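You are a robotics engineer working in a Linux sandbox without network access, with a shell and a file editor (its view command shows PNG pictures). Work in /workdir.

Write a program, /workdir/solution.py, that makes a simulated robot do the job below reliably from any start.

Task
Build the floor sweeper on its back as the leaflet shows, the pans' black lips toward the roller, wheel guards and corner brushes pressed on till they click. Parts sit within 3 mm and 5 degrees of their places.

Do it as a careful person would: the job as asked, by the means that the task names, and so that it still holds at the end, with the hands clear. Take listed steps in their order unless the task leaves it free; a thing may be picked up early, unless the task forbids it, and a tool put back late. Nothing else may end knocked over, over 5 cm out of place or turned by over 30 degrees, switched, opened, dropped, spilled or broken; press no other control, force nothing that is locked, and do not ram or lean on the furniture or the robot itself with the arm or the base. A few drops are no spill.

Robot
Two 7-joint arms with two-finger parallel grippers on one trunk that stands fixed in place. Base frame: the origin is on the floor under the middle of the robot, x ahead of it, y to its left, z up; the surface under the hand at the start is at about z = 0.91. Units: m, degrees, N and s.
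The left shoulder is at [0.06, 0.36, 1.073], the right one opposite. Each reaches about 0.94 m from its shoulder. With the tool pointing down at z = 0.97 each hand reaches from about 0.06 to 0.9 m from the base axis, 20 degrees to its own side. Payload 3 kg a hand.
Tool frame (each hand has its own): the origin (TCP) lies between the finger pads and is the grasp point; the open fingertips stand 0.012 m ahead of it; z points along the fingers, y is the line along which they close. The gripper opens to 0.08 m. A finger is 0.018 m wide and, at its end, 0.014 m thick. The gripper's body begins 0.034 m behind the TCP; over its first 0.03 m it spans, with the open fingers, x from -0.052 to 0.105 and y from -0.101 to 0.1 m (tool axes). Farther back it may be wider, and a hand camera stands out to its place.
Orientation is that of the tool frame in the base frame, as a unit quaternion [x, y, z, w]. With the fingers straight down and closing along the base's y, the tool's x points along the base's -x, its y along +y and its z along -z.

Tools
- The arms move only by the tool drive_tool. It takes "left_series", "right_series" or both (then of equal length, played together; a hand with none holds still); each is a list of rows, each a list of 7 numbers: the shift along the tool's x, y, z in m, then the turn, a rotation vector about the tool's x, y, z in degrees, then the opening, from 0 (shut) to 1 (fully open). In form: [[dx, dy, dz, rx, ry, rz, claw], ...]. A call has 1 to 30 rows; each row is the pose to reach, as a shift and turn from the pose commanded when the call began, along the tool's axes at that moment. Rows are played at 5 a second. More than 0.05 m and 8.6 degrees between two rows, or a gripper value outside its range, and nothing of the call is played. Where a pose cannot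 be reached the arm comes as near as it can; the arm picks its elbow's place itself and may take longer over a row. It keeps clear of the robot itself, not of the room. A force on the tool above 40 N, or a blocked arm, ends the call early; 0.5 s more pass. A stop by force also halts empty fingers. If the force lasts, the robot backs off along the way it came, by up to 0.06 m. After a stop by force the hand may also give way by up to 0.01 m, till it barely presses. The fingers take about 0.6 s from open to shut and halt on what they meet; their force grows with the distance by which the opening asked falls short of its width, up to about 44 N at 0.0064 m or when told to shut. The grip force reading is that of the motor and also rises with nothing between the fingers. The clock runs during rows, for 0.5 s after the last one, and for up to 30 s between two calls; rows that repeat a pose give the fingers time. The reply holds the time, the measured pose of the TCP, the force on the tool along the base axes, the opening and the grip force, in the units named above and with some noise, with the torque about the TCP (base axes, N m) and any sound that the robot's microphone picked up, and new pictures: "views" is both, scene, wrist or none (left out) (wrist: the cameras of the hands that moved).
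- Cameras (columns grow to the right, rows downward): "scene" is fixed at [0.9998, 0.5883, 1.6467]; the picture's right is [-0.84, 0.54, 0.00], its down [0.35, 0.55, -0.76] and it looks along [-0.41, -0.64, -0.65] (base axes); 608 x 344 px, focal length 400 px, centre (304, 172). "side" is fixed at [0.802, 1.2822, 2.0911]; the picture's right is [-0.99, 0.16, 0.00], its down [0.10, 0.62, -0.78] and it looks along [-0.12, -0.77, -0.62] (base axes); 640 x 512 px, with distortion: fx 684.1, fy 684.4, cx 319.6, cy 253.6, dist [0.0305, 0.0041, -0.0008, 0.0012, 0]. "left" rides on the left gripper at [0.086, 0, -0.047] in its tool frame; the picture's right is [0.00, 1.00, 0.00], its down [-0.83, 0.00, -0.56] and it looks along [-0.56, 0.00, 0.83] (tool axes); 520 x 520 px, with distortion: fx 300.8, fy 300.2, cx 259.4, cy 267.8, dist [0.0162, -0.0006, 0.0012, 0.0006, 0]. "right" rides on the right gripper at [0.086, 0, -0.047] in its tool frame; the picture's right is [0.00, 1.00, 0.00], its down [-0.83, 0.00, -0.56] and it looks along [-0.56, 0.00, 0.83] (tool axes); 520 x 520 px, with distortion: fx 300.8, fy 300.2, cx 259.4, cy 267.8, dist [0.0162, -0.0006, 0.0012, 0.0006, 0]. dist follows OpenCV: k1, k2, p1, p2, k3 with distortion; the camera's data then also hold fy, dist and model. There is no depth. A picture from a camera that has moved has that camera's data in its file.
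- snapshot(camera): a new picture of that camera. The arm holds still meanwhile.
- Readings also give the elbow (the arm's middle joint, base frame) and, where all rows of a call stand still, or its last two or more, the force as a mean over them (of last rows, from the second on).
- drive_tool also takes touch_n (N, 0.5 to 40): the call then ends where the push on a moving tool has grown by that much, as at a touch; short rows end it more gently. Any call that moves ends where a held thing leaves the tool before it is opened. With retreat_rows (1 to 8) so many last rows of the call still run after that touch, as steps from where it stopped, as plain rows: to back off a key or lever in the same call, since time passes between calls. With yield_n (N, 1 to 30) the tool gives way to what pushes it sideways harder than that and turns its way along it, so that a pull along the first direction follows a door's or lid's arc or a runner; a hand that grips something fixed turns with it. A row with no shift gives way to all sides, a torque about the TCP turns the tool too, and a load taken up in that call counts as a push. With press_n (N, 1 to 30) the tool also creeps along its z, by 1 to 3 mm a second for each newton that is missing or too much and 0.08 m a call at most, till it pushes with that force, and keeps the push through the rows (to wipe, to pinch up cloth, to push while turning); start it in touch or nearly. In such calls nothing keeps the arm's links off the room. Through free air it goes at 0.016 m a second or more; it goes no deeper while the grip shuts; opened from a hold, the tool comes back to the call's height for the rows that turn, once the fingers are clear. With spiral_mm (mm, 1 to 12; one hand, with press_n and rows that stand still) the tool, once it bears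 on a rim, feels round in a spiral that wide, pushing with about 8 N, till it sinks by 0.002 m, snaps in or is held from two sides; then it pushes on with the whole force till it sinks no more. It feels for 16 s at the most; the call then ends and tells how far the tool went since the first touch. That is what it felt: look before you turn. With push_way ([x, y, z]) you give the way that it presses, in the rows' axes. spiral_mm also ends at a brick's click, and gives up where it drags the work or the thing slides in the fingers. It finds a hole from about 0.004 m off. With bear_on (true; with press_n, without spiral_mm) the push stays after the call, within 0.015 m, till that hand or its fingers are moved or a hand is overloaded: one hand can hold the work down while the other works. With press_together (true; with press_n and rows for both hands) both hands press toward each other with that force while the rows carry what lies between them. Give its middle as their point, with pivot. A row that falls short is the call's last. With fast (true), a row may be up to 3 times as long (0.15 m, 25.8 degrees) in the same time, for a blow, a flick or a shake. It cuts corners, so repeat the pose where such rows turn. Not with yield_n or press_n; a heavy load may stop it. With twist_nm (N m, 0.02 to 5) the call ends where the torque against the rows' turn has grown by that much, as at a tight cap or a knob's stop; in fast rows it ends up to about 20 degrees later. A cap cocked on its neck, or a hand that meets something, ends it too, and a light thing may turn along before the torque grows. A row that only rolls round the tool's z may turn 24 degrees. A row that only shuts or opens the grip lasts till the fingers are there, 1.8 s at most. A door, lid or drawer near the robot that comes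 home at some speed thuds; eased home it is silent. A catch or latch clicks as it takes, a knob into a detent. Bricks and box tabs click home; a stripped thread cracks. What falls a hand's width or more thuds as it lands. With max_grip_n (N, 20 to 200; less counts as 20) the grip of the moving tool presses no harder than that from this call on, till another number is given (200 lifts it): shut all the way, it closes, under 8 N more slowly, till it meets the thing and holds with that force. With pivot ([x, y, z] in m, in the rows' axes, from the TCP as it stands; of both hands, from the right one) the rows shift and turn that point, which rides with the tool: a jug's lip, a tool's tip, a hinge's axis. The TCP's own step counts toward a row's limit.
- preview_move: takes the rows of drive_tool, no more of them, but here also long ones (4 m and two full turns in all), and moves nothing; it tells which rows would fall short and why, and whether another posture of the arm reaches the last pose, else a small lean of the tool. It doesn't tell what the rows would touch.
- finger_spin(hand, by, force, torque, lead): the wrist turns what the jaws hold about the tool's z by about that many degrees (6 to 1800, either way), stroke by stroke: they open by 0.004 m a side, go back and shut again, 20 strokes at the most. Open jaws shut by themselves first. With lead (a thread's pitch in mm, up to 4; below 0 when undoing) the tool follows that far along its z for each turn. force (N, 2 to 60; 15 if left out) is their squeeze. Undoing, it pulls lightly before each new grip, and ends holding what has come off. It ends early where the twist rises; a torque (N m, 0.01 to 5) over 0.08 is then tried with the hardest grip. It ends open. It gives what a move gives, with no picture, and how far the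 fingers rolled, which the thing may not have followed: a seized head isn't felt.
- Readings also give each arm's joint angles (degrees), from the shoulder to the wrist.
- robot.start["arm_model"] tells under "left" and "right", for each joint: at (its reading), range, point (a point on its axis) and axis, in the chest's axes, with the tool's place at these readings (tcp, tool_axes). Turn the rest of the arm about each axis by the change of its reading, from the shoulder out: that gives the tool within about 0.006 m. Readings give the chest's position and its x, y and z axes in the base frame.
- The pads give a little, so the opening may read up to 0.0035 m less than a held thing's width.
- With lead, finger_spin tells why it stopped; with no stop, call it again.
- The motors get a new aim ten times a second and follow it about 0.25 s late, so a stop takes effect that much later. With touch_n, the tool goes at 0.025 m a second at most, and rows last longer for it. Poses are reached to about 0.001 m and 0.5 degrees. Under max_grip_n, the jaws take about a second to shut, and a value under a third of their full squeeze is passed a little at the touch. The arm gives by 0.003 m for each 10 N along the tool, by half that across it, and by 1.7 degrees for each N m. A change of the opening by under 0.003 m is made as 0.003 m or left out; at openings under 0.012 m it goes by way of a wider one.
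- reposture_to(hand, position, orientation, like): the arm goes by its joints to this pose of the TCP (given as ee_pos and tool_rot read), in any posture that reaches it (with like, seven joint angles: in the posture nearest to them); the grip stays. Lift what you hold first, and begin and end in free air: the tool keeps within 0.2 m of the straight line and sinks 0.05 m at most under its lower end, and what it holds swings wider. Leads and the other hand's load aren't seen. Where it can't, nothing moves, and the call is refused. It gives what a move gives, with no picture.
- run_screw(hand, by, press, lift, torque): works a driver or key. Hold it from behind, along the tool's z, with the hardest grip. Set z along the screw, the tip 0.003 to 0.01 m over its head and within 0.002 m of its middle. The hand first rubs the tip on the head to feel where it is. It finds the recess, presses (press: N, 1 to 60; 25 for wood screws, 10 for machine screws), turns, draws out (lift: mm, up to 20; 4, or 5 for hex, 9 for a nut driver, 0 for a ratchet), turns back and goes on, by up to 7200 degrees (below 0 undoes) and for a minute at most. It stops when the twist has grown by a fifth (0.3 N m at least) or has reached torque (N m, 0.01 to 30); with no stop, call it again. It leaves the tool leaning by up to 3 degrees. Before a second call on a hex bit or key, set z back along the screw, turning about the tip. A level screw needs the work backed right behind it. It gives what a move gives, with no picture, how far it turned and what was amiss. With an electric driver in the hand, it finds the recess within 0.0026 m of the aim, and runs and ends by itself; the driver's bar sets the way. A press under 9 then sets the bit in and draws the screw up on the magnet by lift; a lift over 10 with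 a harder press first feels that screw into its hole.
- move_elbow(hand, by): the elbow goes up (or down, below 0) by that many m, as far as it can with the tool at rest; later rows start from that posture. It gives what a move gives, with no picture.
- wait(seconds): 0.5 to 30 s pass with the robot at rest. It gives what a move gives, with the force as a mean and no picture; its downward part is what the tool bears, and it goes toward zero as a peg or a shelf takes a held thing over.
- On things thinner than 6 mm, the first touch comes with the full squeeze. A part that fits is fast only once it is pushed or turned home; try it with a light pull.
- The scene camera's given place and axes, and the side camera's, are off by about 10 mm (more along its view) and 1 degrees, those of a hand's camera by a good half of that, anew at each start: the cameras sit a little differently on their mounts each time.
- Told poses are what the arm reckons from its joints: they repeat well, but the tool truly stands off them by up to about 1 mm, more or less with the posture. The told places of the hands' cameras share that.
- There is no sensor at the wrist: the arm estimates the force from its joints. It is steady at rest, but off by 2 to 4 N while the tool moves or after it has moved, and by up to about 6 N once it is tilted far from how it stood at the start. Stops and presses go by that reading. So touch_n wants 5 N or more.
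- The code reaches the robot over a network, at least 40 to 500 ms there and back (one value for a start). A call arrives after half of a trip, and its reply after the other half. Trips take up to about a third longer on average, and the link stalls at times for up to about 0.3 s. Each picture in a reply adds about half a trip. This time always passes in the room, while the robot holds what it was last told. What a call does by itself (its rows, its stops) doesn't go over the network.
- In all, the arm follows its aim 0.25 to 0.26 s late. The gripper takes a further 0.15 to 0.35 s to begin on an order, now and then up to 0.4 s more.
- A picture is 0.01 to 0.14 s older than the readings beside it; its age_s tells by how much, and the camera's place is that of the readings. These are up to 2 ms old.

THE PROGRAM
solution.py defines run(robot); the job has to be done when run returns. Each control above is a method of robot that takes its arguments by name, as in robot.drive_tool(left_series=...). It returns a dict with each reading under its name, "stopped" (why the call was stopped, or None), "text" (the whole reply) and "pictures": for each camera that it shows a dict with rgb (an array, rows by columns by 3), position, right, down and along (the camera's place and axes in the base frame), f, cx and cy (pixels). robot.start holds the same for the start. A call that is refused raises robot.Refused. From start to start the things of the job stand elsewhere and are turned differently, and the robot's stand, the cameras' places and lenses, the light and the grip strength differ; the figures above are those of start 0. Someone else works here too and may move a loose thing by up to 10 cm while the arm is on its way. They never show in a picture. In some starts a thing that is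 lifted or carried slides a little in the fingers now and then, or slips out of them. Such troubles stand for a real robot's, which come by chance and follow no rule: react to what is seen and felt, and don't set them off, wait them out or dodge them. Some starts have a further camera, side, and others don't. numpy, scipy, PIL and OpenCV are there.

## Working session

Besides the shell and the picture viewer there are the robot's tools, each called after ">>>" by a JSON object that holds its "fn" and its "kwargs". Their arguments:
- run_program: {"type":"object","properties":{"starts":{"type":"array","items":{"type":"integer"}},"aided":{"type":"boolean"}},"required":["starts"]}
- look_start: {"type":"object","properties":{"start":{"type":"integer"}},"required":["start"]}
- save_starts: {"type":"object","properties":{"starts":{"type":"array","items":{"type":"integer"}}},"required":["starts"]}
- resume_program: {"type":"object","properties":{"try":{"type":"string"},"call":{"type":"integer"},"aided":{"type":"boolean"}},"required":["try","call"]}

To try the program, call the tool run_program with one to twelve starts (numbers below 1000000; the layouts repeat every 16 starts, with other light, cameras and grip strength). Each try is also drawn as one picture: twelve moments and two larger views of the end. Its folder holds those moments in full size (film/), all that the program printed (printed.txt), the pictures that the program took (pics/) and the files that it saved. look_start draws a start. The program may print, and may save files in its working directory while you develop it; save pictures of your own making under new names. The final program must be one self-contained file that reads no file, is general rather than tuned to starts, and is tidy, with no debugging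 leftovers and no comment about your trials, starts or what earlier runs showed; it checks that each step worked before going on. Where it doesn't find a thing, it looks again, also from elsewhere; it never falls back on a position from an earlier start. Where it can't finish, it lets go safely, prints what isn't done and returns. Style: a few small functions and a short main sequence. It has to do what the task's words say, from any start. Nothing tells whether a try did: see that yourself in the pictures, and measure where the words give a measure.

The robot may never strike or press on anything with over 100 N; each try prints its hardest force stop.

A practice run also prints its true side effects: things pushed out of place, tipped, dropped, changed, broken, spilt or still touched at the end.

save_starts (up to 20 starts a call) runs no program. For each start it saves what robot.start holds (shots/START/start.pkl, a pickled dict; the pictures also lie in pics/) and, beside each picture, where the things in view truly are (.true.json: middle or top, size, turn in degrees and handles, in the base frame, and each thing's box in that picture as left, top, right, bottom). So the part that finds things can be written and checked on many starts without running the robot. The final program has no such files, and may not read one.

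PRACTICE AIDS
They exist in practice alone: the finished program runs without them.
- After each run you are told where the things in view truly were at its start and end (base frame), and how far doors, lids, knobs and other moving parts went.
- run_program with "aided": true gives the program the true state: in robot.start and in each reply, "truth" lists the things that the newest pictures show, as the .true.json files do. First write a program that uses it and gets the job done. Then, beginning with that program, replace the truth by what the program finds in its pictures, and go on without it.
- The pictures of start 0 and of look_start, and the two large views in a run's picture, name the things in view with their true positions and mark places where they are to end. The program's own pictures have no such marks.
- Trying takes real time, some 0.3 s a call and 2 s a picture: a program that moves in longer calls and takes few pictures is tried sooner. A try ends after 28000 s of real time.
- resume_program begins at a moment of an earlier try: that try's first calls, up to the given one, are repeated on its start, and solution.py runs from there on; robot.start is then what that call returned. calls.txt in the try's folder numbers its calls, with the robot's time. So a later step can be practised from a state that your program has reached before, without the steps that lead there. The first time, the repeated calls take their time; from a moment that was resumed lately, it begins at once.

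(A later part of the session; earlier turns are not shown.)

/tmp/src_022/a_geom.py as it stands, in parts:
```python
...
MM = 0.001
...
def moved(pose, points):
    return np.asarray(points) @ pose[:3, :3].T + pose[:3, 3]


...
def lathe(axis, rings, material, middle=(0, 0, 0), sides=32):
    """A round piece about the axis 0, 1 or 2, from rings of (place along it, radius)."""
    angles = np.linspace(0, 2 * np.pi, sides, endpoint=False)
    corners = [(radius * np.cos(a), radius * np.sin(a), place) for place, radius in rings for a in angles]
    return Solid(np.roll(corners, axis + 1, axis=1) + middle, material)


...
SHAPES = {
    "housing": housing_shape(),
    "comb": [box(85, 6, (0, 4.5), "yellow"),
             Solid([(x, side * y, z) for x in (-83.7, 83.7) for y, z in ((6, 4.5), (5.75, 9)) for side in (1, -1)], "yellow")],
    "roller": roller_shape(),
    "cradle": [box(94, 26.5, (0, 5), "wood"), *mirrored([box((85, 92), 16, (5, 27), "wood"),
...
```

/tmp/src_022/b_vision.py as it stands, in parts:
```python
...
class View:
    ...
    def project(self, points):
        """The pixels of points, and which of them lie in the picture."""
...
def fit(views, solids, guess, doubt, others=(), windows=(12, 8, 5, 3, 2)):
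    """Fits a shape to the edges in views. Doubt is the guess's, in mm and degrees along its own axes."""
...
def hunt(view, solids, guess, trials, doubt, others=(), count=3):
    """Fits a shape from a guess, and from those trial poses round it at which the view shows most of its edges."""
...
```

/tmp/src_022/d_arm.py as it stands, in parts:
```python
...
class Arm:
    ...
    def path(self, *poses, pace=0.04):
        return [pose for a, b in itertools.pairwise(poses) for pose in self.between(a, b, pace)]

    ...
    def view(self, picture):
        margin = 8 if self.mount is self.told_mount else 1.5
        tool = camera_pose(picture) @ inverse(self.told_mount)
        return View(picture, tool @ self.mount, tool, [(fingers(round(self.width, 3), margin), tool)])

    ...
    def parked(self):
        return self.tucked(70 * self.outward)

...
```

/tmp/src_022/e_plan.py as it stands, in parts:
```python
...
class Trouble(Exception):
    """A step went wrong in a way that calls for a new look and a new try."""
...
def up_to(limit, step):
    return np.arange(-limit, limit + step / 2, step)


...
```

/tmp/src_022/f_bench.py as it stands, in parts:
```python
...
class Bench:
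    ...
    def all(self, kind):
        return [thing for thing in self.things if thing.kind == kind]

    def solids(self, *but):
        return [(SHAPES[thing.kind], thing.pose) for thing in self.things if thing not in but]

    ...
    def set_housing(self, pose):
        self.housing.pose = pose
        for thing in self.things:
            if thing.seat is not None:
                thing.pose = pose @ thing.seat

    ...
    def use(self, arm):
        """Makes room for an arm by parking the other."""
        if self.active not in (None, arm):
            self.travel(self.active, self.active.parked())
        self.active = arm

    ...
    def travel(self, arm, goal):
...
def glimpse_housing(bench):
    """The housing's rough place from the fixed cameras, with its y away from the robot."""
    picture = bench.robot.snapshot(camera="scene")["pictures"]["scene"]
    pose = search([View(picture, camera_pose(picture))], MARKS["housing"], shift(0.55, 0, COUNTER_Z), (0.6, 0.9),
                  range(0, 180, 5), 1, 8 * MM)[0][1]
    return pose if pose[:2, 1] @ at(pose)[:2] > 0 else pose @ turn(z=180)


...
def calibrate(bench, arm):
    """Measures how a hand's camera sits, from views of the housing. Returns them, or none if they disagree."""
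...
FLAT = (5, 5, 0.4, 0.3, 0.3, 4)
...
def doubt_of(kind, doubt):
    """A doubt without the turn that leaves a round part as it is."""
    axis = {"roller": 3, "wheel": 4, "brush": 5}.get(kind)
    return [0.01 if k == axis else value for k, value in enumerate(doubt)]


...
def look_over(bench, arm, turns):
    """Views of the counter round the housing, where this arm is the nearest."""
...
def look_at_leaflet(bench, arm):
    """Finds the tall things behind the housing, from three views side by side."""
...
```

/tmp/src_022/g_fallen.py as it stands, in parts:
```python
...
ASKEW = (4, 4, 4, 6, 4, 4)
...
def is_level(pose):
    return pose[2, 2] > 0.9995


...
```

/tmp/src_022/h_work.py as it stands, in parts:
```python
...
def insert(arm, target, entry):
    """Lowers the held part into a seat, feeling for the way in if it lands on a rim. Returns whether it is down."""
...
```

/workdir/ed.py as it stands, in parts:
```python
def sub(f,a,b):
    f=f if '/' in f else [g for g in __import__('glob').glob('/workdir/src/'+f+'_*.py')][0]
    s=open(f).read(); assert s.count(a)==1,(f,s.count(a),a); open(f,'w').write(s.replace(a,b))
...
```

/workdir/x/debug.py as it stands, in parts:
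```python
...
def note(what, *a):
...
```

```bash
cd /workdir && sed -n 230,460p src/h_work.py; cat x/debug.py
```

```text
            find_housing(bench)


def set_down(bench, way):
    """Lays the held part on a ledge."""
    carry(bench, way)
    way.part.pose = bench.housing.pose @ way.target
    lower(way.arm, way.part.pose)
    let_go(way.arm)


def set_upright(bench, arm):
    """Lets the held part go over a free spot, turned so that it may settle the right way up."""
    part, pose = arm.load, plan_release(bench, arm)
    note("release", inverse(bench.housing.pose) @ pose, inverse(bench.housing.pose) @ pose @ inverse(arm.held))
    bench.travel(arm, raised(arm, pose @ inverse(arm.held)))
    lower(arm, pose)
    part.pose = pose
    let_go(arm)
    raise Trouble(f"the {part.kind} had to be laid down anew")


def build_in(bench, way, seat):
    """Fits the held part into its seat and lets go."""
    arm, part = way.arm, way.part
    arm.heard = ""
    for attempt in range(3):
        carry(bench, way)
        if insert(arm, bench.housing.pose @ way.target, ENTRIES.get(part.kind, ()) if attempt < 2 else ()):
            let_go(arm)
            part.seat, part.pose, part.clicked = seat, bench.housing.pose @ seat, "snap" in arm.heard
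            return check_seat(bench, arm, part)
    raise Trouble(f"the {part.kind} does not go in")


def plan_press(bench, part):
    """An arm, and a pose at which its shut fingertips just touch the middle of a part's top."""
    top = moved(part.pose, (0, 0, max(solid.corners[:, 2].max() for solid in SHAPES[part.kind])))
    ways = list(itertools.product(range(0, 360, 30), up_to(30, 10)))
    poses = np.array([stance(top, heading(part.pose[:3, 0]) + yaw, (0, lean, 0)) @ shift(np.sign(lean) * 7 * MM, 0, -12 * MM)
                      for yaw, lean in ways])
    costs, relief = np.array([abs(lean) / 5 for _, lean in ways]), bench.relief(part)
    (cost, index), arm = min(((easiest(arm, poses, costs + 3 * (arm is not bench.active), np.inf, jaws_skin(0.0), relief), arm)
                              for arm in bench.arms), key=first)
    if cost == np.inf:
        raise Trouble(f"no hand gets at the {part.kind} to press it")
    return arm, poses[index]


def click_home(bench, part):
    """Presses on a part's top with the shut fingertips until it clicks."""
    arm, pose = plan_press(bench, part)
    above = arm.drawn_to(shift(z=0.015) @ pose)
    bench.use(arm)
    arm.opening, arm.heard = 0, ""
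    bench.travel(arm, above)
    arm.move(shift(z=-4 * MM) @ pose, pace=0.002, touch_n=6)
    note("top", arm.side, pose, inverse(pose) @ arm.pose)
    for force in (22, 26, 30):
        if "snap" not in arm.heard:
            arm.press(force)
            note("pressed", force, inverse(pose) @ arm.pose, arm.reply[arm.side + "_contact_force"])
    arm.move(above, pace=0.005)
    part.clicked = "snap" in arm.heard
    if not part.clicked:
        part.seat = None
        bench.mislay(part)
        raise Trouble(f"the {part.kind} does not click")


# ---------------------------------------------------------------- the job

FARTHER = [moved(turn(z=a), (reach, 0, 0)) for reach, count in ((0.085, 6), (0.16, 12)) for a in range(0, 360, 360 // count)]


def put_back(bench):
    """Returns what the hand still holds to where it was taken from."""
    arm = bench.active
    if arm.holds():
        bench.travel(arm, raised(arm, arm.origin @ inverse(arm.held)))
        lower(arm, arm.origin)
    if arm.load:
        arm.load.pose = arm.origin if arm.holds() else arm.pose @ arm.held
        bench.mislay(arm.load)
        let_go(arm)


def review(bench, views):
    """Checks the loose things that the views show."""
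    for thing in [thing for thing in bench.things if thing.seat is None and thing.kind in (*KINDS, *HOLDERS)]:
        if not thing.fell and max(shown(view, thing.kind, thing.pose) for view in views) > 0.8:
            seen = measure(views, thing.kind, thing.pose, FLAT, bench.solids(thing))
            note("review", thing.kind, seen.score, inverse(thing.pose) @ seen.pose)
            if is_there(thing.kind, seen):
                thing.pose = seen.pose
            else:
                bench.mislay(thing)


def look_round(bench, spot):
    """Views of a spot from several sides."""
    views = []
    for arm in bench.by_turn():
        for turns in ((0, 20, -20), (80, 60, 40), (160, 130, -130), (-80, -60, -40)) if len(views) < 3 else ():
            views += bench.inspect(arm, spot + (0, 0, 0.02), turns, (0, -10, 10, 20, 30))
    return views


def retrieve(bench, views, part, centre, margin=0.0):
    """Puts a part that went astray back on the bench, if the views show it round a spot."""
    views = sorted(views, key=lambda view: -worth(view, part.kind, shift(*centre - below(part)) @ part.pose))[:4]
    found = find_fallen(bench, views, part, centre)
    if is_there(part.kind, found, margin):
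        part.seat = next((seat for seat in free_seats(bench, part.kind) if is_home(bench, part.kind, found.pose, seat)), None)
        part.pose, part.fell, part.clicked = found.pose, True, False
        bench.astray.remove(part)
        bench.things.append(part)
        bench.set_housing(bench.housing.pose)


def look_again(bench, kind, mishaps):
    """Frees the hand and looks for the parts of a kind that went astray: where they were last, then all over."""
    put_back(bench)
    views = [find_housing(bench)]
    for part in [part for part in bench.astray if part.kind == kind][:missing(bench, kind)]:
        views += look_round(bench, below(part))
        review(bench, views)
        retrieve(bench, views, part, below(part))
    take_stock(bench, views)
    if missing(bench, kind):
        for arm in bench.by_turn():
            views += look_over(bench, arm, (0, 40, -40) if mishaps % 2 else (60, -60, 30, -30))
        review(bench, views)
        take_stock(bench, views)
    for part in [part for part in bench.astray if part.kind == kind]:
        for step in FARTHER[:6 if kind in ("comb", "pan", "guard") else None]:
            if missing(bench, kind) and part in bench.astray:
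                retrieve(bench, views, part, below(part) + step, 0.1)
    bench.astray = [part for part in bench.astray if part.kind != kind]
    note("views", bench, views)


def unfinished(bench):
    """The kinds of parts that are not all built in, in the leaflet's order."""
    return [kind for kind, spec in KINDS.items()
            if free_seats(bench, kind) or spec.clicks and not all(part.clicked for part in bench.all(kind))]


def choose(bench, kind):
    """The next move for a kind of part. One that has fallen comes first, as it may lie in the way."""
    loose = [part for part in bench.all(kind) if part.seat is None]
    if not loose:
        raise Trouble(f"no {kind} is to be seen")
    loose = [part for part in loose if part.fell] or loose
    way = NO_PLAN if any(map(is_toppled, loose)) else plan_fitting(bench, loose)
    if way is NO_PLAN:
        way = min((plan_rescue(bench, part) for part in loose if part.fell), key=first, default=NO_PLAN)
    if way is NO_PLAN:
        bench.mislay(loose[0])
        raise Trouble(f"no hand gets at the {kind}")
    return way


def handle(bench, way):
    """Carries out a plan."""
    way.part.tried.append((way.arm, taking(way)))
    if not reach_for(bench, way):
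        return None
    if way.nudge != NO_NUDGE:
        return push_aside(bench, way)
    lift(bench, way)
    if way.target is None:
        return set_upright(bench, way.arm)
    seat = next((seat for seat in KINDS[way.part.kind].seats if apart(seat, way.target) < MM), None)
    return set_down(bench, way) if seat is None else build_in(bench, way, seat)


def do_step(bench, kind):
    """Presses home a part that waits for it, or else fits the next one or moves it to where it can be fitted from."""
    for part in bench.all(kind):
        if KINDS[kind].clicks and part.seat is not None and not part.clicked:
            click_home(bench, part)
            return
    way = choose(bench, kind)
    note("plan", kind, way.arm.side, way.cost, way.width, way.twin, way.grasp, way.target, way.nudge)
    try:
        handle(bench, way)
    except (Trouble, bench.robot.Refused):
        if way.arm.load is None:
            bench.mislay(way.part)
        raise


def build(bench):
    """Works through the steps, with a new look round after each mishap; gives up if they go on for one part."""
    mishaps, sure = Counter(), True
    for _ in range(100):
        if not unfinished(bench):
            break
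        kind = unfinished(bench)[0]
        step = kind, len(free_seats(bench, kind))
        if mishaps[step] > 6:
            break
        try:
            if sure:
                do_step(bench, kind)
            else:
                look_again(bench, kind, mishaps[step])
            sure = True
        except (Trouble, bench.robot.Refused) as trouble:
            print("looking again:", trouble)
            note("TROUBLE", str(trouble), inverse(bench.housing.pose) @ bench.active.pose, bench.active.width)
            mishaps[step], sure = mishaps[step] + 1, False


def withdraw(bench):
    put_back(bench)
    bench.travel(bench.active, bench.active.parked())


def run(robot):
    bench = Bench(robot)
    for stage in (survey, build, withdraw):
        try:
            stage(bench)
        except (Trouble, robot.Refused) as trouble:
            print("stopped:", trouble)
    print("not done: " + ", ".join(unfinished(bench)) if unfinished(bench) else "the sweeper is built")


import pickle, time, sys
LOG = open("log.txt", "w", buffering=1)
def fmt(T):
    s = to_steps(T); return '[%.1f %.1f %.1f | %.2f %.2f %.2f]' % (*s[:3] * 1000, *s[3:])
def say(*a): print(*a, file=LOG)
COUNT = itertools.count()
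LAST = [None, None]
def keep(tag, view, things, others, truth=()):
    k = next(COUNT)
    pic = dict(view.picture); pic["rgb"] = LAST[1] if view is LAST[0] else cv2.imencode(".png", pic["rgb"])[1]
    if view is not LAST[0]: LAST[:] = view, k
    names = {id(v): n for n, v in SHAPES.items()}
    pickle.dump(dict(tag=tag, pic=pic, camera=view.camera, tool=view.tool, blind=[([(s.corners / MM) for s in ss], T) for ss, T in view.blind],
                     things=things, truth=list(truth), others=[(names[id(s)], T) for s, T in others]), open("k%03d_%s.pkl" % (k, tag), "wb"))
    return k
def note(what, *a):
    if what == "calibrated":
        arm, H, misses, fits = a
        say("cal", arm.side, fmt(inverse(arm.told_mount) @ arm.mount), fmt(H), misses.round(2), [round(float(f.score), 2) for f in fits])
    elif what == "discover":
        b, kind, found = a
        say("  ", kind, *["%.2f/%.2f(%d,%d)" % (m, f.score, *(at(inverse(b.housing.pose) @ f.pose)[:2] * 1000)) for m, f in sorted(found, key=first, reverse=True)[:7]])
    elif what == "views":
        b, views = a
        for v in views: keep("survey", v, [(t.kind, t.pose) for t in b.things], [])
        say("views", len(views), [(t.kind, fmt(inverse(b.housing.pose) @ t.pose)) for t in b.things[1:]])
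    elif what == "coarse":
        pass
    elif what == "fallen":
        b, views, part, centre, fits = a
        fits = sorted(fits, key=lambda f: -f.score); mid = points_of(part.kind)[1]
        ks = [keep("fallen_" + part.kind, v, [(part.kind, fits[0].pose), (part.kind, part.pose)], b.solids(), TRUTH) for v in views] if fits[0].score > 0.3 or not FAR[0] else []
        loc = lambda p: tuple((moved(inverse(b.housing.pose), p) * 1000).round().astype(int).tolist())
        say("fallen", part.kind, ks, "round", loc(centre), *["%.2f%s r%d" % (f.score, loc(moved(f.pose, mid)), roll_of(f.pose)) for f in fits[:4]],
            "T", [(loc(t["centre"]), t["tilt"]) for t in TRUTH if t["name"].endswith(part.kind) and np.linalg.norm(np.subtract(t["centre"], centre)) < 0.15])
    elif what == "fit":
        view, kind, guess, found, others = a
        f = sys._getframe(2); f = f.f_back if f.f_code.co_name == "<listcomp>" else f; tag = f.f_code.co_name.split("_")[-1].replace("housing", f.f_code.co_name[:4])
        k = keep(tag + "_" + kind, view, [(kind, found.pose), (kind, guess)], others, TRUTH)
        mid = moved(found.pose, (0, 0, MID[kind] * MM)); tr = [np.subtract(t["centre"], mid) for t in TRUTH if t["name"].endswith(kind)]
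        d = min(tr, key=np.linalg.norm) @ found.pose[:3, :3] * 1000 if tr else None
        say("   k%d" % k, tag, kind, "%.2f" % found.score, fmt(inverse(guess) @ found.pose), "" if d is None else "T%s" % d.round().astype(int))
    else:
        say(what, *[fmt(x) if isinstance(x, np.ndarray) and x.shape == (4, 4) else round(x, 4) if isinstance(x, float) else x for x in a])
MID = dict(comb=4.5, roller=0, pan=24, wheel=0, guard=7, brush=12, housing=24.5, rack=18)
TRUTH = []
FAR = [False]
_run = run
class Spy:
    def __init__(s, robot): s.r = robot; s.start = robot.start; s.Refused = robot.Refused
    def __getattr__(s, n): return getattr(s.r, n)
    def snapshot(s, **k):
        r = s.r.snapshot(**k); t = r.get("truth")
        if t: TRUTH[:] = t["things"] if isinstance(t, dict) and "things" in t else [x for v in t.values() for x in (v["things"] if isinstance(v, dict) else v)] if isinstance(t, dict) else t
        return r
    def drive_tool(s, **k):
        r = s.r.drive_tool(**k); st = r["stopped"]
        if r.get("heard"): say("      HEARD", r["heard"])
        if st and "as much as was asked" not in st: say("      STOP", r["clock"], st[:260])
        if "spiral_mm" in k: say("      SPIRAL", [l for l in r["text"].split("\n") if not l.startswith(("left", "right", "chest", "clock"))])
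        return r
def run(robot): _run(Spy(robot))
```

```bash
cd /workdir && ls; ls -d tries/* 2>/dev/null | tail -5; cat lg.py; cat ev.py
```

```text
__pycache__
a.txt
a_old.py
b.txt
b_old.py
ba0.py
build.sh
cal.py
cch.py
chk.py
d005.npy
dev.py
ds.py
ed.py
ev.py
fallen.py
g_old.py
lg.py
lib0.py
mont.py
pics
runs
sh2.py
shots
show.py
solution.py
src
start0
t1.py
t10.py
t11.py
t12.py
t13.py
t14.py
t15.py
t16.py
t17.py
t18.py
t19.py
t2.py
t20.py
t21.py
t22.py
t23.py
t24.py
t3.py
t30.py
t31.py
t32.py
t33.py
t34.py
t35.py
t36.py
t37.py
t38.py
t39.py
t4.py
t40.py
t5.py
t6.py
t7.py
t8.py
t9.py
tl.py
tu1.py
tu2.py
tu3.py
tune.py
v
x
x005.npy
zoom.py
import sys,glob,re
# lg.py RUNGLOB [from] [to] : compact log
def compact(d):
    out=[]; last=None
    for l in open(d+'/log.txt').read().split('\n'):
        l=re.sub(r'-?0\.00?(?=[ \]])',lambda m:'0' if not l[m.start()-1].isdigit() else m[0],l)
        m=re.match(r'\s+k(\d+) (\w+) (\w+) ([\d.]+) (\[.*?\]) ?(T.*)?',l)
        if m:
            if last and last[0][2]==m[2] and m[2] in('hold','judge','find') : last.append(m); out.pop()
            else: last=[m]
            mar={'hold':[0,.1,.25],'judge':[0,.15]}.get(m[2],[0]*9)
            b=max(zip(last,mar*4),key=lambda e:float(e[0][4])-e[1])[0]
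            out.append('  k%s %s %s %s %s'%(b[1],b[2],'/'.join(h[4].lstrip('0') for h in last),b[5],re.sub(r' +',' ',b[6] or '')))
            if m[2]=='hold' and len(last)==(3 if m[3] in('comb','pan','roller') else 2): last=None
        elif re.match(r'left_|right_|right joi|left joi|chest|   [a-z]+ |   [a-z]+$|views|      STOP.*it sank|      SPIRAL',l) or not l: continue
        else: out.append(l); last=None
    return out
if __name__=='__main__':
  for d in sorted(glob.glob('/workdir/runs/'+sys.argv[1]+('' if sys.argv[1][-1]=='/' else '*'))):
    print('==',d.strip('/').split('/')[-1]); out=compact(d)
    a=int(sys.argv[2]) if len(sys.argv)>2 else 0; b=int(sys.argv[3]) if len(sys.argv)>3 else None
    print('\n'.join(x[:200] for x in out[a:b]))
import sys,glob,re
from lg import compact
# ev.py RUNGLOB [n before] [pattern]: only the lines round troubles
n=int(sys.argv[2]) if len(sys.argv)>2 else 6
pat=sys.argv[3] if len(sys.argv)>3 else 'TROUBLE|STOP|thud'
for d in sorted(glob.glob('/workdir/runs/'+sys.argv[1]+('' if sys.argv[1][-1]=='/' else '*'))):
    L=compact(d); keep=set(); print('==',d.strip('/').split('/')[-1],len(L),open(d+'/printed.txt').read().strip().split('\n')[-1][:100])
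    for i,l in enumerate(L):
        if re.search(pat,l): keep|=set(range(max(0,i-n),i+1))
    last=-1
    for i in sorted(keep):
        if i!=last+1 and n: print('...')
        print(i,L[i][:220]); last=i
```

```bash
cd /workdir && grep -H "^cal " runs/01[6-9]*/log.txt runs/02*/log.txt | sed 's/runs\///; s/\/log.txt//' | awk '{print}' | sed -E 's/\[[^]]*\|[^]]*\] \[[^]]*\|[^]]*\]//' | cut -c1-170 | head -90
```

```text
016_start0:cal right  [0.2  0.35 0.21 0.12 0.21 0.21] [0.95, 0.89, 0.94, 0.93, 0.93, 0.96]
016_start0:cal left  [0.3  0.23 0.24 0.14 0.25] [0.89, 0.9, 0.89, 0.93, 0.93]
016_start1:cal left  [0.21 0.25 0.19 0.15 0.26 0.25 0.18] [0.93, 0.89, 0.93, 0.94, 0.92, 0.94, 0.95]
016_start1:cal right  [0.38 0.22 0.37 0.25 0.16] [0.9, 0.87, 0.94, 0.9, 0.93]
017_start16:cal right  [0.2  0.32 0.28 0.21 0.09 0.16] [0.92, 0.87, 0.92, 0.91, 0.94, 0.94]
017_start16:cal left  [0.27 0.14 0.18 0.13 0.21] [0.9, 0.94, 0.93, 0.92, 0.94]
017_start17:cal left  [0.09 0.18 0.16 0.21 0.07 0.12 0.15] [0.95, 0.9, 0.92, 0.96, 0.92, 0.96, 0.94]
017_start17:cal right  [0.24 0.29 0.36 0.13 0.3  0.08] [0.92, 0.87, 0.94, 0.9, 0.94, 0.95]
017_start18:cal left  [0.34 0.14 0.15 0.23 0.2 ] [0.9, 0.93, 0.93, 0.91, 0.94]
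017_start19:cal right  [0.25 0.32 0.3  0.24 0.36 0.27] [0.92, 0.87, 0.91, 0.91, 0.94, 0.94]
017_start19:cal left  [0.21 0.27 0.27 0.29 0.17 0.43] [0.93, 0.88, 0.91, 0.92, 0.91, 0.96]
017_start20:cal left  [0.21 0.27 0.21 0.31 0.14 0.21 0.19] [0.9, 0.87, 0.91, 0.91, 0.9, 0.92, 0.93]
017_start21:cal left  [0.2  0.24 0.22 0.17 0.2  0.27 0.18] [0.95, 0.89, 0.92, 0.93, 0.91, 0.96, 0.94]
017_start21:cal right  [0.29 0.44 0.24 0.18 0.2  0.3 ] [0.94, 0.89, 0.93, 0.91, 0.93, 0.94]
017_start22:cal left  [0.22 0.2  0.2  0.19 0.25] [0.9, 0.92, 0.9, 0.9, 0.92]
017_start22:cal right  [0.22 0.16 0.11] [0.87, 0.92, 0.91]
017_start23:cal left  [0.18 0.26 0.19 0.18 0.13 0.13 0.28] [0.93, 0.87, 0.91, 0.91, 0.91, 0.95, 0.95]
017_start23:cal right  [0.26 0.08 0.16 0.32 0.13] [0.93, 0.9, 0.91, 0.92, 0.95]
017_start24:cal left  [0.28 0.41 0.35 0.2  0.28 0.24] [0.93, 0.92, 0.91, 0.9, 0.93, 0.93]
017_start24:cal right  [0.23 0.36 0.35 0.24 0.16] [0.93, 0.86, 0.95, 0.92, 0.95]
017_start25:cal left  [0.17 0.19 0.12 0.16 0.1  0.26 0.2 ] [0.93, 0.9, 0.93, 0.93, 0.91, 0.95, 0.93]
017_start25:cal right  [0.44 0.35 0.25 0.19] [0.94, 0.91, 0.9, 0.93]
017_start26:cal left  [0.13 0.29 0.22 0.24 0.21 0.15] [0.95, 0.88, 0.9, 0.93, 0.9, 0.94]
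017_start26:cal right  [0.7  0.52 0.44 0.27 0.24 0.2 ] [0.93, 0.87, 0.93, 0.91, 0.94, 0.93]
017_start29:cal left  [0.12 0.25 0.14 0.2  0.29 0.13 0.24] [0.91, 0.86, 0.91, 0.92, 0.91, 0.93, 0.9]
017_start29:cal right  [0.12 0.19 0.16 0.26 0.19 0.2 ] [0.92, 0.89, 0.93, 0.91, 0.93, 0.95]
018_start33:cal left  [0.12 0.2  0.18 0.29 0.13 0.2  0.16] [0.92, 0.88, 0.92, 0.95, 0.92, 0.95, 0.94]
018_start33:cal right  [0.51 0.5  0.26 0.15 0.17 0.1 ] [0.92, 0.86, 0.94, 0.89, 0.91, 0.92]
018_start34:cal left  [0.14 0.22 0.09 0.11 0.14 0.21] [0.93, 0.89, 0.93, 0.93, 0.91, 0.95]
018_start34:cal right  [0.28 0.22 0.28 0.25 0.31 0.25] [0.93, 0.88, 0.92, 0.91, 0.94, 0.95]
018_start36:cal left  [0.3  0.2  0.24 0.28 0.21 0.15 0.18] [0.92, 0.87, 0.92, 0.94, 0.91, 0.95, 0.93]
018_start37:cal left  [0.18 0.25 0.28 0.24 0.2  0.22 0.2 ] [0.92, 0.88, 0.91, 0.93, 0.91, 0.92, 0.93]
018_start37:cal right  [0.14 0.4  0.2  0.52 0.31 0.24] [0.92, 0.88, 0.93, 0.91, 0.94, 0.94]
018_start38:cal left  [0.1  0.27 0.2  0.11 0.11] [0.91, 0.93, 0.91, 0.91, 0.93]
018_start38:cal right  [0.19 0.16 0.19] [0.87, 0.92, 0.92]
018_start40:cal left  [0.19 0.31 0.26 0.23 0.13 0.24] [0.91, 0.89, 0.9, 0.92, 0.92, 0.91]
018_start40:cal right  [0.23 0.2  0.37 0.12 0.28] [0.92, 0.89, 0.89, 0.91, 0.92]
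018_start41:cal left  [0.18 0.3  0.18 0.24 0.17 0.14 0.26] [0.92, 0.88, 0.93, 0.93, 0.92, 0.93, 0.93]
018_start41:cal right  [0.3  0.27 0.22] [0.93, 0.93, 0.93]
018_start42:cal left  [0.14 0.41 0.46 0.17 0.14 0.19] [0.9, 0.9, 0.89, 0.88, 0.91, 0.92]
018_start42:cal right  [0.17 0.13 0.3  0.2  0.16 0.18] [0.92, 0.91, 0.93, 0.92, 0.93, 0.94]
018_start46:cal left  [0.21 0.29 0.39 0.27 0.23 0.32 0.38] [0.9, 0.85, 0.9, 0.92, 0.91, 0.91, 0.92]
018_start46:cal right  [0.21 0.21 0.31 0.09 0.09 0.22] [0.94, 0.9, 0.95, 0.94, 0.95, 0.92]
018_start47:cal left  [0.19 0.1  0.21 0.27 0.13 0.19 0.19] [0.89, 0.89, 0.88, 0.92, 0.94, 0.92, 0.93]
018_start47:cal right  [0.28 0.22 0.15 0.18 0.12] [0.9, 0.88, 0.93, 0.92, 0.93]
019_start48:cal right  [0.24 0.21 0.35 0.09 0.14 0.19] [0.91, 0.87, 0.91, 0.91, 0.93, 0.95]
019_start48:cal left  [0.44 0.2  0.46 0.22 0.29] [0.87, 0.87, 0.89, 0.89, 0.91]
019_start51:cal left  [0.14 0.28 0.29 0.39 0.23 0.28] [0.94, 0.89, 0.93, 0.95, 0.93, 0.94]
019_start51:cal right  [0.15 0.22 0.46 0.13 0.2  0.31] [0.94, 0.88, 0.95, 0.93, 0.91, 0.92]
019_start52:cal left  [0.15 0.14 0.08 0.1  0.14 0.15 0.05] [0.92, 0.88, 0.93, 0.92, 0.92, 0.96, 0.94]
019_start54:cal left  [0.45 0.23 0.18 0.21 0.34] [0.89, 0.93, 0.93, 0.91, 0.94]
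019_start54:cal right  [0.16 0.17 0.16] [0.86, 0.93, 0.92]
019_start55:cal left  [0.39 0.3  0.37 0.41 0.32 0.37 0.4 ] [0.89, 0.84, 0.91, 0.92, 0.89, 0.93, 0.9]
019_start55:cal right  [0.16 0.16 0.19 0.22 0.14] [0.92, 0.87, 0.9, 0.91, 0.94]
019_start56:cal left  [0.21 0.25 0.18 0.16 0.12 0.16] [0.93, 0.89, 0.92, 0.93, 0.91, 0.92]
019_start56:cal right  [0.17 0.39 0.39 0.19 0.15] [0.93, 0.87, 0.93, 0.91, 0.95]
019_start57:cal left  [0.14 0.14 0.21 0.28 0.12 0.24 0.15] [0.89, 0.85, 0.93, 0.92, 0.92, 0.94, 0.93]
019_start57:cal right  [0.23 0.16 0.14] [0.95, 0.95, 0.94]
019_start59:cal left  [0.14 0.31 0.35 0.41 0.29 0.6  0.41] [0.94, 0.88, 0.92, 0.95, 0.92, 0.96, 0.93]
019_start59:cal right  [0.15 0.14 0.15 0.25 0.19 0.23] [0.93, 0.91, 0.92, 0.93, 0.93, 0.94]
019_start60:cal left  [0.22 0.43 0.21 0.21 0.13 0.24 0.24] [0.9, 0.88, 0.89, 0.92, 0.88, 0.94, 0.91]
019_start61:cal left  [0.24 0.5  0.33 0.19 0.37 0.33 0.39] [0.9, 0.88, 0.92, 0.94, 0.9, 0.92, 0.92]
019_start61:cal right  [0.29 0.26 0.26 0.21 0.24 0.13] [0.91, 0.88, 0.93, 0.92, 0.92, 0.96]
020_start64:cal right  [0.21 0.15 0.11 0.14 0.12 0.09] [0.93, 0.89, 0.96, 0.93, 0.93, 0.96]
020_start64:cal left  [0.25 0.2  0.23 0.15] [0.88, 0.94, 0.93, 0.92]
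020_start65:cal left  [0.22 0.17 0.14 0.17 0.13 0.15 0.18] [0.93, 0.87, 0.93, 0.95, 0.93, 0.95, 0.94]
020_start65:cal right  [0.35 0.25 0.3  0.22 0.21 0.16] [0.91, 0.87, 0.93, 0.92, 0.92, 0.94]
020_start66:cal left  [0.37 0.27 0.14 0.2  0.16] [0.88, 0.92, 0.91, 0.88, 0.94]
020_start66:cal right  [0.13 0.11 0.14 0.23 0.16 0.17] [0.93, 0.89, 0.92, 0.92, 0.92, 0.94]
020_start67:cal right  [0.16 0.19 0.19 0.12 0.12 0.13] [0.91, 0.88, 0.92, 0.9, 0.94, 0.95]
020_start67:cal left  [0.26 0.33 0.24 0.27 0.23 0.2  0.23] [0.91, 0.88, 0.92, 0.92, 0.92, 0.94, 0.92]
020_start69:cal right  [0.18 0.23 0.2  0.35 0.21 0.19] [0.95, 0.9, 0.93, 0.93, 0.94, 0.93]
020_start69:cal left  [0.11 0.09 0.11 0.21 0.25 0.14 0.11] [0.94, 0.89, 0.92, 0.91, 0.93, 0.96, 0.95]
020_start71:cal left  [0.17 0.17 0.16 0.14 0.16 0.2  0.19] [0.94, 0.86, 0.89, 0.9, 0.89, 0.93, 0.92]
020_start71:cal right  [0.22 0.22 0.25 0.26 0.19] [0.95, 0.91, 0.93, 0.93, 0.95]
020_start74:cal right  [0.25 0.29 0.19 0.09 0.18 0.17] [0.91, 0.88, 0.94, 0.91, 0.93, 0.94]
020_start74:cal left  [0.18 0.13 0.16 0.13 0.15 0.14] [0.92, 0.89, 0.93, 0.94, 0.91, 0.93]
020_start75:cal left  [0.09 0.17 0.12 0.16 0.2  0.2  0.13] [0.93, 0.88, 0.93, 0.92, 0.9, 0.93, 0.93]
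020_start75:cal right  [0.35 0.21 0.27 0.2  0.19 0.19] [0.9, 0.88, 0.89, 0.9, 0.93, 0.94]
020_start76:cal left  [0.13 0.22 0.21 0.14 0.12 0.2  0.15] [0.94, 0.87, 0.92, 0.95, 0.91, 0.96, 0.93]
020_start77:cal left  [0.28 0.24 0.12 0.11 0.25 0.12 0.12] [0.96, 0.88, 0.92, 0.93, 0.91, 0.95, 0.94]
020_start77:cal right  [0.18 0.37 0.18 0.26 0.2  0.34] [0.92, 0.89, 0.93, 0.92, 0.92, 0.95]
022_start53:cal right  [0.34 0.29 0.11 0.24 0.17 0.23] [0.93, 0.89, 0.91, 0.92, 0.94, 0.95]
022_start53:cal left  [0.53 0.15 0.2  0.22 0.23 0.33 0.21] [0.92, 0.89, 0.93, 0.94, 0.93, 0.94, 0.93]
022_start80:cal right  [0.2  0.39 0.31 0.23 0.09 0.15] [0.92, 0.86, 0.94, 0.92, 0.93, 0.93]
022_start80:cal left  [0.27 0.27 0.21 0.08 0.24] [0.88, 0.92, 0.92, 0.92, 0.94]
022_start81:cal left  [0.2  0.19 0.23 0.32 0.21 0.22 0.2 ] [0.89, 0.87, 0.92, 0.9, 0.93, 0.93, 0.94]
022_start81:cal right  [0.33 0.24 0.31 0.13 0.09 0.07] [0.9, 0.89, 0.93, 0.9, 0.92, 0.94]
022_start82:cal left  [0.21 0.2  0.11 0.16 0.09] [0.88, 0.93, 0.93, 0.92, 0.95]
022_start82:cal right  [0.27 0.31 0.19 0.14 0.16 0.24] [0.94, 0.88, 0.91, 0.91, 0.92, 0.94]
```

```bash
cd /workdir && python3 lg.py 022_start81/ 2 60 | cut -c1-210; python3 lg.py 022_start82/ 2 50 | cut -c1-210
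```

```text
== 022_start81
plan comb left 5.8008 11.5 [0 0.2 0 | 0 -3.14 179.97] [-20.0 0 14.2 | -179.83 0 -7.85] [0 0 4.0 | 0 0 180.00] Nudge(skew=0, rake=0)
  k26 locate .81 [0.1 -0.8 0 | 0.02 -0.05 -0.03] T[-2 -1 -1]
reached [-0.5 0.4 -0.2 | 0.05 0.22 -0.30] False
gripped comb 0.0112 33.1 [0 0.2 -0.3 | -0.24 -0.20 -0.32]
  k27 hold .91/.87/.89 [-1.5 0.8 0 | 0 -0.04 0.18] T[3 1 0]
  k30 hold .96/.93/.93 [-1.5 0.9 0 | 0 -0.04 0.21] T[2 0 0]
  k33 foll .71 [0.5 1.2 0.2 | -0.02 -0.06 -0.17] T[-1 -1 -1]
down [-0.1 0.3 3.0 | -0.29 0.36 0.04] [-0.1, -1.1, -0.7] [0.13, -0.06, -0.14]
spiral [0 -0.6 -0.5 | -0.32 0 0.14] 0.011
  k34 foll .71 [0.3 1.2 0.1 | 0 0 -0.09] T[-1 -1 -1]
  k35 judge .89/.95 [0.2 -0.3 0.8 | -0.14 0.02 0.34] T[-1 -1 -2]
seat comb 0.89 True
plan roller left 14.8151 41.5 [1.5 11.6 0 | 37.78 -4.97 -14.44] [45.0 0 10.4 | 0 -165.00 0] [0 0 34.5 | 0 0 0] Nudge(skew=-15, rake=0)
  k37 locate .74 [0.9 0.6 -0.2 | 0 0.02 0.01] T[-2 -1 0]
  k38 locate .74 [-1.0 -0.8 0.3 | 0 -0.03 -0.31] T[-2 0 0]
reached [-0.1 0.9 -1.1 | -0.12 0.12 -0.09] False
plan roller left 12.6388 41.5 [0 0 0 | 0 -55.62 171.19] [-60.0 0 8.9 | 0 165.00 0] [0 0 34.5 | 0 0 0] Nudge(skew=0, rake=0)
  k39 locate .80 [-1.4 -2.8 -0.2 | -0.01 -0.23 -0.49] T[-1 -2 0]
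  k40 locate .55 [2.0 -0.7 0.3 | 0 0.08 0.58] T[-3 -1 -1]
plan roller left 13.8446 41.5 [0 0 0 | 37.00 0 0] [60.0 0 9.2 | 0 -175.00 0] [0 0 34.5 | 0 0 0] Nudge(skew=0, rake=0)
  k41 locate .76 [-1.9 0.4 -0.2 | 0 -0.16 -0.55] T[-1 -1 0]
  k42 locate .78 [-3.5 -0.5 0.2 | 0 -0.03 0.24] T[ 2 -1 -1]
plan roller left 14.5941 41.5 [0 0 0 | 0 -58.60 170.19] [-60.0 0 9.2 | 0 175.00 0] [0 0 34.5 | 0 0 0] Nudge(skew=0, rake=0)
  k43 locate .70 [6.0 -0.4 0.3 | 0 0.14 0.52] T[-4 0 -1]
  k44 locate .48 [-2.8 -0.1 0 | 0 -0.18 -0.49] T[-1 0 -1]
plan roller left 14.3233 41.5 [0 0 0 | 0 -54.13 171.67] [-60.0 0 8.9 | -178.46 0 -23.49] [0 0 34.5 | 0 0 180.00] Nudge(skew=0, rake=0)
  k45 locate .70 [0.3 0.5 -0.2 | 0 -0.17 -0.57] T[-1 -1 -1]
  k46 locate .86 [-1.6 -0.2 0.1 | 0 0.02 0.26] T[ 0 0 -1]
reached [-0.1 -0.7 -0.9 | 0.02 -0.15 -0.04] False
gripped roller 0.0405 32.8 [-0.1 -0.6 -0.3 | 0.24 0.03 -0.23]
  k47 foll .76 [-0.3 -0.1 -0.2 | 0.06 -0.01 0.01] T[-1 -1 0]
down [-0.8 -0.5 1.7 | -0.05 -0.13 -0.14] [0.0, -0.5, 2.5] [-0.04, -0.04, 0.1]
  k48 foll .83 [2.6 0.5 -0.1 | -0.01 -0.02 0.02] T[-1 -1 0]
  k50 judge .65/.85 [-3.2 0.7 5.6 | 0 1.34 -0.16] T[ 2 -1 -5]
seat roller 0.85 False
  k51 foll .93 [0.5 0.3 0.2 | -0.10 0.06 -0.02] T[-2 -1 -1]
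  k52 judge .82/.83 [-0.7 0.6 0.7 | 0 0.04 -0.05] T[-2 -1 0]
seat roller 0.82 True
plan pan left 0.9645 7.5 [0 0 0 | 0 0 0] [0 0 49.5 | 0 180.00 0] [0 58.5 4.0 | 0 0 0] Nudge(skew=0, rake=0)
  k54 locate .82 [0.2 0 0.1 | -0.02 0.35 0.17] T[-1 -1 0]
reached [-0.1 -0.1 0 | -0.17 0 -0.17] False
gripped pan 0.0075 33.2 [-0.2 -0.1 0.3 | 0.21 0.28 -0.06]
  k55 hold .75/.75/.74 [-0.7 -0.9 -0.2 | -0.01 -0.14 0.16] T[-1 -1 1]
  k58 hold .70/.69/.69 [-2.5 -1.2 -0.1 | 0 0.07 0.19] T[0 0 0]
  k61 foll .83 [-0.1 0.2 0.2 | 0.04 -0.10 0.04] T[-1 -1 -1]
down [0.1 0 -0.5 | 0 0.12 -0.22] [-0.5, -1.1, 3.0] [0.23, -0.04, -0.05]
  k62 foll .86 [0.4 1.2 -0.1 | 0.05 0.07 0.04] T[-2 -1 -1]
  k63 judge .71/.72 [-1.1 0.1 0.7 | 0.26 0.37 -0.08] T[-1 -2 -1]
seat pan 0.71 True
plan pan left 0.8521 7.5 [0 0 0 | 0 0 0] [0 0 49.5 | -180.00 0 0] [0 -58.5 4.0 | 0 0 180.00] Nudge(skew=0, rake=0)
  k65 locate .81 [-0.1 0.4 0.1 | 0.07 -0.43 -0.03] T[2 1 0]
reached [-0.3 -0.6 0.4 | -0.13 0.02 0.13] False
gripped pan 0.0073 32.7 [-0.3 -0.6 0.2 | -0.23 -0.02 0.13]
  k66 hold .82/.81/.80 [0.7 0.5 -0.3 | 0.01 0.25 0.21] T[1 2 1]
  k69 hold .65/.65/.65 [0.8 0.4 -0.2 | 0 0.06 0.16] T[2 2 1]
  k72 foll .80 [0.1 -0.3 0 | 0.05 0.01 -0.08] T[-2 -1 -1]
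down [0.1 0.2 -0.5 | -0.26 -0.30 -0.06] [-1.6, -1.6, 6.3] [0.45, -0.05, -0.02]
  k73 foll .83 [0 0.3 -0.1 | -0.02 0.17 0.03] T[-1 0 -1]
== 022_start82
plan comb right 8.0017 11.5 [0 0.4 0 | 0 -6.28 179.89] [-50.0 0 15.0 | 0 180.00 0] [0 0 4.0 | 0 0 180.00] Nudge(skew=0, rake=0)
  k24 locate .98 [-1.9 -1.1 -0.1 | 0.07 0 0.17] T[ 1 -1 0]
reached [-0.6 -0.3 0.2 | -0.01 0.19 0.01] False
gripped comb 0.0112 37.5 [-0.5 -0.3 0.2 | -0.22 -0.25 -0.08]
  k25 hold .88/.95/.95 [-0.4 -0.2 -0.1 | 0 0.01 0.10] T[0 0 0]
  k28 hold .95/.95/.95 [-0.5 -0.4 0 | 0 0 0.09] T[0 0 1]
  k31 foll .79 [0 -0.2 0 | 0.15 0.04 -0.07] T[-1 0 0]
down [0.8 0 -0.1 | -0.24 -0.05 0.18] [-1.5, -1.7, 7.7] [-0.04, -0.16, 0]
  k32 foll .74 [1.5 0 0 | -0.05 0.01 -0.02] T[-1 0 0]
  k33 judge .67/.76 [-0.4 -0.4 0.6 | -0.07 0.04 0.41] T[ 0 0 -1]
seat comb 0.67 True
plan roller left 18.3352 41.5 [2.0 15.5 0 | -3.40 -25.84 163.12] [-60.0 0 11.5 | -171.67 0 -54.13] [0 0 34.5 | 0 0 180.00] Nudge(skew=-15, rake=0)
  k35 locate .76 [-0.8 -0.3 -0.1 | 0 0 -0.11] T[0 0 0]
  k36 locate .87 [0.1 0.3 0.2 | 0 -0.03 0.42] T[ 0 -1 0]
reached [-0.4 0 0 | 0.01 0.02 0] False
plan roller left 18.9487 41.5 [0 0 0 | 0 -26.61 178.02] [-60.0 0 10.0 | -171.67 0 -54.13] [0 0 34.5 | 0 0 180.00] Nudge(skew=0, rake=0)
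  k37 locate .79 [-1.0 -2.1 0 | 0 -0.11 2.13] T[1 0 0]
  k38 locate .80 [-0.4 0.6 0.2 | 0 -0.02 0.32] T[ 1 -1 0]
plan roller left 18.7461 41.5 [0 0 0 | 19.00 0 0] [60.0 0 11.2 | 175.73 0 -38.96] [0 0 34.5 | 0 0 0] Nudge(skew=0, rake=0)
  k39 locate .74 [0.2 -0.5 0 | -0.01 -0.13 -0.68] T[ 1 -1 0]
  k40 locate .96 [1.1 0.4 0.4 | 0 0.02 0.45] T[ 0 -1 0]
reached [0.5 0.5 0.3 | 0.03 0.07 0.06] False
gripped roller 0.0403 37.9 [0.4 0.4 0 | 0.08 -0.03 0.06]
  k41 foll .76 [-1.4 0.6 0.2 | -0.14 -0.05 -0.27] T[ 1 -1 -1]
down [0.6 0.2 0.9 | -0.04 0.04 -0.11] [0.2, 0.9, 1.1] [-0.19, 0.13, 0.09]
  k42 foll .81 [0 0.5 -0.3 | -0.07 -0.01 0.03] T[ 1 -1 0]
  k43 judge .80/.78 [0 -0.3 0.5 | 0 -0.26 -0.12] T[0 0 0]
seat roller 0.8 True
plan pan left 0.86 7.5 [0 0 0 | 0 0 0] [0 0 49.5 | 0 180.00 0] [0 58.5 4.0 | 0 0 0] Nudge(skew=0, rake=0)
  k45 locate .83 [0 0.4 0.2 | -0.01 0.27 0.03] T[-1 -1 0]
reached [-0.2 0.2 -0.4 | 0.16 0.06 -0.03] False
gripped pan 0.0072 38.1 [-0.3 0.1 -0.3 | 0.16 0.06 0.13]
  k46 hold .84/.84/.84 [0.3 -0.3 -0.1 | 0.01 -0.12 -0.15] T[ 1 -1 0]
  k49 hold .81/.81/.81 [-1.1 -0.4 0 | 0.03 -0.16 -0.34] T[ 2 -1 0]
  k52 foll .80 [0.3 0 0.4 | -0.08 -0.04 0.04] T[ 0 -1 -1]
down [-0.3 0.8 0 | 0.22 0.37 -0.11] [-1.0, 2.2, 5.4] [-0.11, -0.07, 0]
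  k53 foll .88 [0 1.9 0.1 | 0.12 -0.07 -0.33] T[ 1 0 -1]
  k54 judge .73/.73 [-1.2 0.2 1.1 | 0.23 0.36 -0.08] T[ 0 -1 -1]
seat pan 0.73 True
plan pan left 1.4235 7.5 [0 0 0 | 0 0 0] [0 0 49.5 | -180.00 0 0] [0 -58.5 4.0 | 0 0 180.00] Nudge(skew=0, rake=0)
  k56 locate .77 [0.5 0.4 0 | 0 0.04 0.05] T[ 0 -1 0]
reached [-0.2 -0.2 0.3 | -0.03 0.21 0.08] False
gripped pan 0.0072 38.4 [-0.3 0.1 0.7 | -0.21 -0.24 0.08]
  k57 hold .85/.86/.86 [-1.1 -0.1 -0.1 | 0 0.13 -0.07] T[0 0 1]
  k60 hold .67/.58/.59 [-1.2 -0.2 0 | 0.01 -0.11 -0.21] T[-1 2 0]
  k63 foll .85 [0.6 0.1 0 | -0.04 0.08 0] T[ 0 0 -1]
down [0.4 0 -0.8 | -0.07 -0.18 0.11] [0.1, 2.0, 4.1] [-0.12, 0.21, 0.2]
  k64 foll .88 [1.1 0.3 -0.1 | 0.02 -0.02 -0.08] T[ 0 -1 -1]
```

```bash
cd /workdir && cat ed.py && cat > /tmp/e1.py <<'EOF'
import sys; sys.path.insert(0,'/workdir')
from ed import sub
sub('a', '''    "brush": [lathe(2, [(0, 11.5), (1.5, 13), (9.5, 13)], "blue", sides=72), lathe(2, [(9.5, 11.2), (21, 18), (23, 9)], "bristle")],''',
 '''    "brush": [lathe(2, [(0, 11.5), (1.5, 13), (9.5, 13)], "blue", sides=72),
              lathe(2, [(9.5, 11.2), (21, 18), (23, 9)], "bristle")],''')
sub('b', '''    pixels, ahead, beside = (view.project(moved(pose, edges.points + way * 0.1 * MM))[0] for way in (0, edges.along, edges.outward))''',
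 '''    pixels, ahead, beside = (view.project(moved(pose, edges.points + way * 0.1 * MM))[0]
                             for way in (0, edges.along, edges.outward))''')
sub('e', '''32.5, 5.5, leans=up_to(20, 10), clicks=True),''', '''32.5, 5.5,
                  leans=up_to(20, 10), clicks=True),''')
sub('g', '''        pose, score = fit(views, SHAPES[kind], guess, doubt_of(kind, FLAT if is_level(guess) else ASKEW), bench.solids(), (8, 5, 3, 2))''',
'''        doubt = doubt_of(kind, FLAT if is_level(guess) else ASKEW)
        pose, score = fit(views, SHAPES[kind], guess, doubt, bench.solids(), (8, 5, 3, 2))''')
sub('h', '''    found = fit([view], shape, thing.pose, doubt, others) if trials is None else hunt(view, shape, thing.pose, trials, doubt, others)
    note("fit", view, thing.kind, thing.pose, found, others)
    return found''', '''    if trials is None:
        return fit([view], shape, thing.pose, doubt, others)
    return hunt(view, shape, thing.pose, trials, doubt, others)''')
sub('f', '''from the fixed cameras, with''', '''from the fixed camera, with''')
sub('f', '''< 0.6:
        return []
    bench.set_housing(housing)
    return views
''', '''< 0.6:
        arm.mount = arm.told_mount
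        return []
    bench.set_housing(housing)
    return views


def calibrate_again(bench, arm):
    """A second go, after a new glimpse with the arm out of the way if the housing has not been measured yet."""
    if all(other.mount is other.told_mount for other in bench.arms):
        bench.use(arm)
        bench.travel(arm, arm.parked())
        bench.housing.pose = glimpse_housing(bench)
    return calibrate(bench, arm)
''')
sub('f', '''    for arm in bench.arms:
        views += calibrate(bench, arm)
        if not bench.all("leaflet"):
            views += look_at_leaflet(bench, arm)
        views += look_over(bench, arm, (0, 40, -40))
''', '''    for arm in list(bench.arms):
        of_housing = calibrate(bench, arm) or calibrate_again(bench, arm)
        if not of_housing:
            print(f"the {arm.side} hand's camera could not be calibrated, so that hand stays idle")
            bench.arms.remove(arm)
            continue
        views += of_housing
        if not bench.all("leaflet"):
            views += look_at_leaflet(bench, arm)
        views += look_over(bench, arm, (0, 40, -40))
    if not views:
        raise Trouble("the housing is not to be seen")
''')
EOF
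python3 /tmp/e1.py; cat chk.py; cat x/drop.py | head -60
```

```text
def sub(f,a,b):
    f=f if '/' in f else [g for g in __import__('glob').glob('/workdir/src/'+f+'_*.py')][0]
    s=open(f).read(); assert s.count(a)==1,(f,s.count(a),a); open(f,'w').write(s.replace(a,b))
def cut(f,a,b,new):
    f=f if '/' in f else [g for g in __import__('glob').glob('/workdir/src/'+f+'_*.py')][0]
    s=open(f).read(); i=s.index(a); j=s.index(b,i+1) if b else len(s); open(f,'w').write(s[:i]+new+s[j:])
# undefined and unused global names in solution.py
import symtable,builtins,re
src=open('solution.py').read(); top=symtable.symtable(src,'s','exec'); defined={s.get_name() for s in top.get_symbols() if s.is_assigned() or s.is_imported() or s.is_namespace()}
def walk(t):
    for s in t.get_symbols():
        if s.is_referenced() and (s.is_global() or t is top) and s.get_name() not in defined and not hasattr(builtins,s.get_name()): print('undefined',s.get_name(),t.get_name())
    for c in t.get_children(): walk(c)
walk(top)
print('unused',[n for n in defined if len(re.findall(r'\b'+n+r'\b',src))<2])
print('long',[i+1 for i,l in enumerate(src.split('\n')) if len(l)>130][:30])


import random, traceback
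RNG = random.Random()
DROP = [None]
DROPPED = set()
_lift, _drive = lift, Spy.drive_tool
CHANCE = dict(comb=0, roller=0, pan=0, wheel=0, guard=0, brush=0.4)
def lift(bench, way):
    key = way.part.kind, len(free_seats(bench, way.part.kind))
    DROP[0] = None
    if key not in DROPPED and RNG.random() < CHANCE[key[0]]:
        DROP[:] = ["carry", bench, way.arm, way.part.kind]
    DROPPED.add(key)
    return _lift(bench, way)
def drive(s, **k):
    names = [f.name for f in traceback.extract_stack()]
    key = [n for n in k if n.endswith("_series")][0]; rows = k[key]
    if DROP[0] in names and len(rows) > 4 and "check_hold" not in names:
        _, bench, arm, kind = DROP
        cut = RNG.randrange(max(len(rows) - 6, 0), len(rows) - 2) if DROP[0] == "lift" else RNG.randrange(0, len(rows) - 2)
        say("SABOTAGE", kind, DROP[0], cut, len(rows)); DROP[0] = None
        rows = [r[:6] + [r[6] if i < cut else (arm.width + 0.005) / OPEN] for i, r in enumerate(rows[:cut + 4])]
        _drive(s, **{key: rows})
        r = _drive(s, **{key: [[0, 0, 0, 0, 0, 0, 0]] * 5}); r["stopped"] = "the held thing left the tool"
        s.snapshot(camera="scene"); seen = list(TRUTH); s.snapshot(camera=arm.side)
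        seen += [t for t in TRUTH if t["centre"] not in [u["centre"] for u in seen]]
        for t in seen:
            if t["name"].endswith(kind) or kind == "comb" and "comb" in t["name"]:
                say("   LANDED", (moved(inverse(bench.housing.pose), t["centre"]) * 1000).round(), "yaw", t["yaw"], "tilt", t["tilt"], t["foot_top_z"])
        return r
    return _drive(s, **k)
Spy.drive_tool = drive
_build = build
def build(bench):
    for _ in range(5):
        _build(bench)
        if not unfinished(bench): return
        kind = unfinished(bench)[0]; say("GAVE UP", kind)
        put_back(bench)
        for p in bench.all(kind):
            if p.seat is not None: p.clicked = True
        if free_seats(bench, kind):
            seat = free_seats(bench, kind)[0]
            if not missing(bench, kind): bench.things.remove([p for p in bench.all(kind) if p.seat is None][-1])
            bench.things.append(Thing(kind, bench.housing.pose @ seat, seat, True))
```

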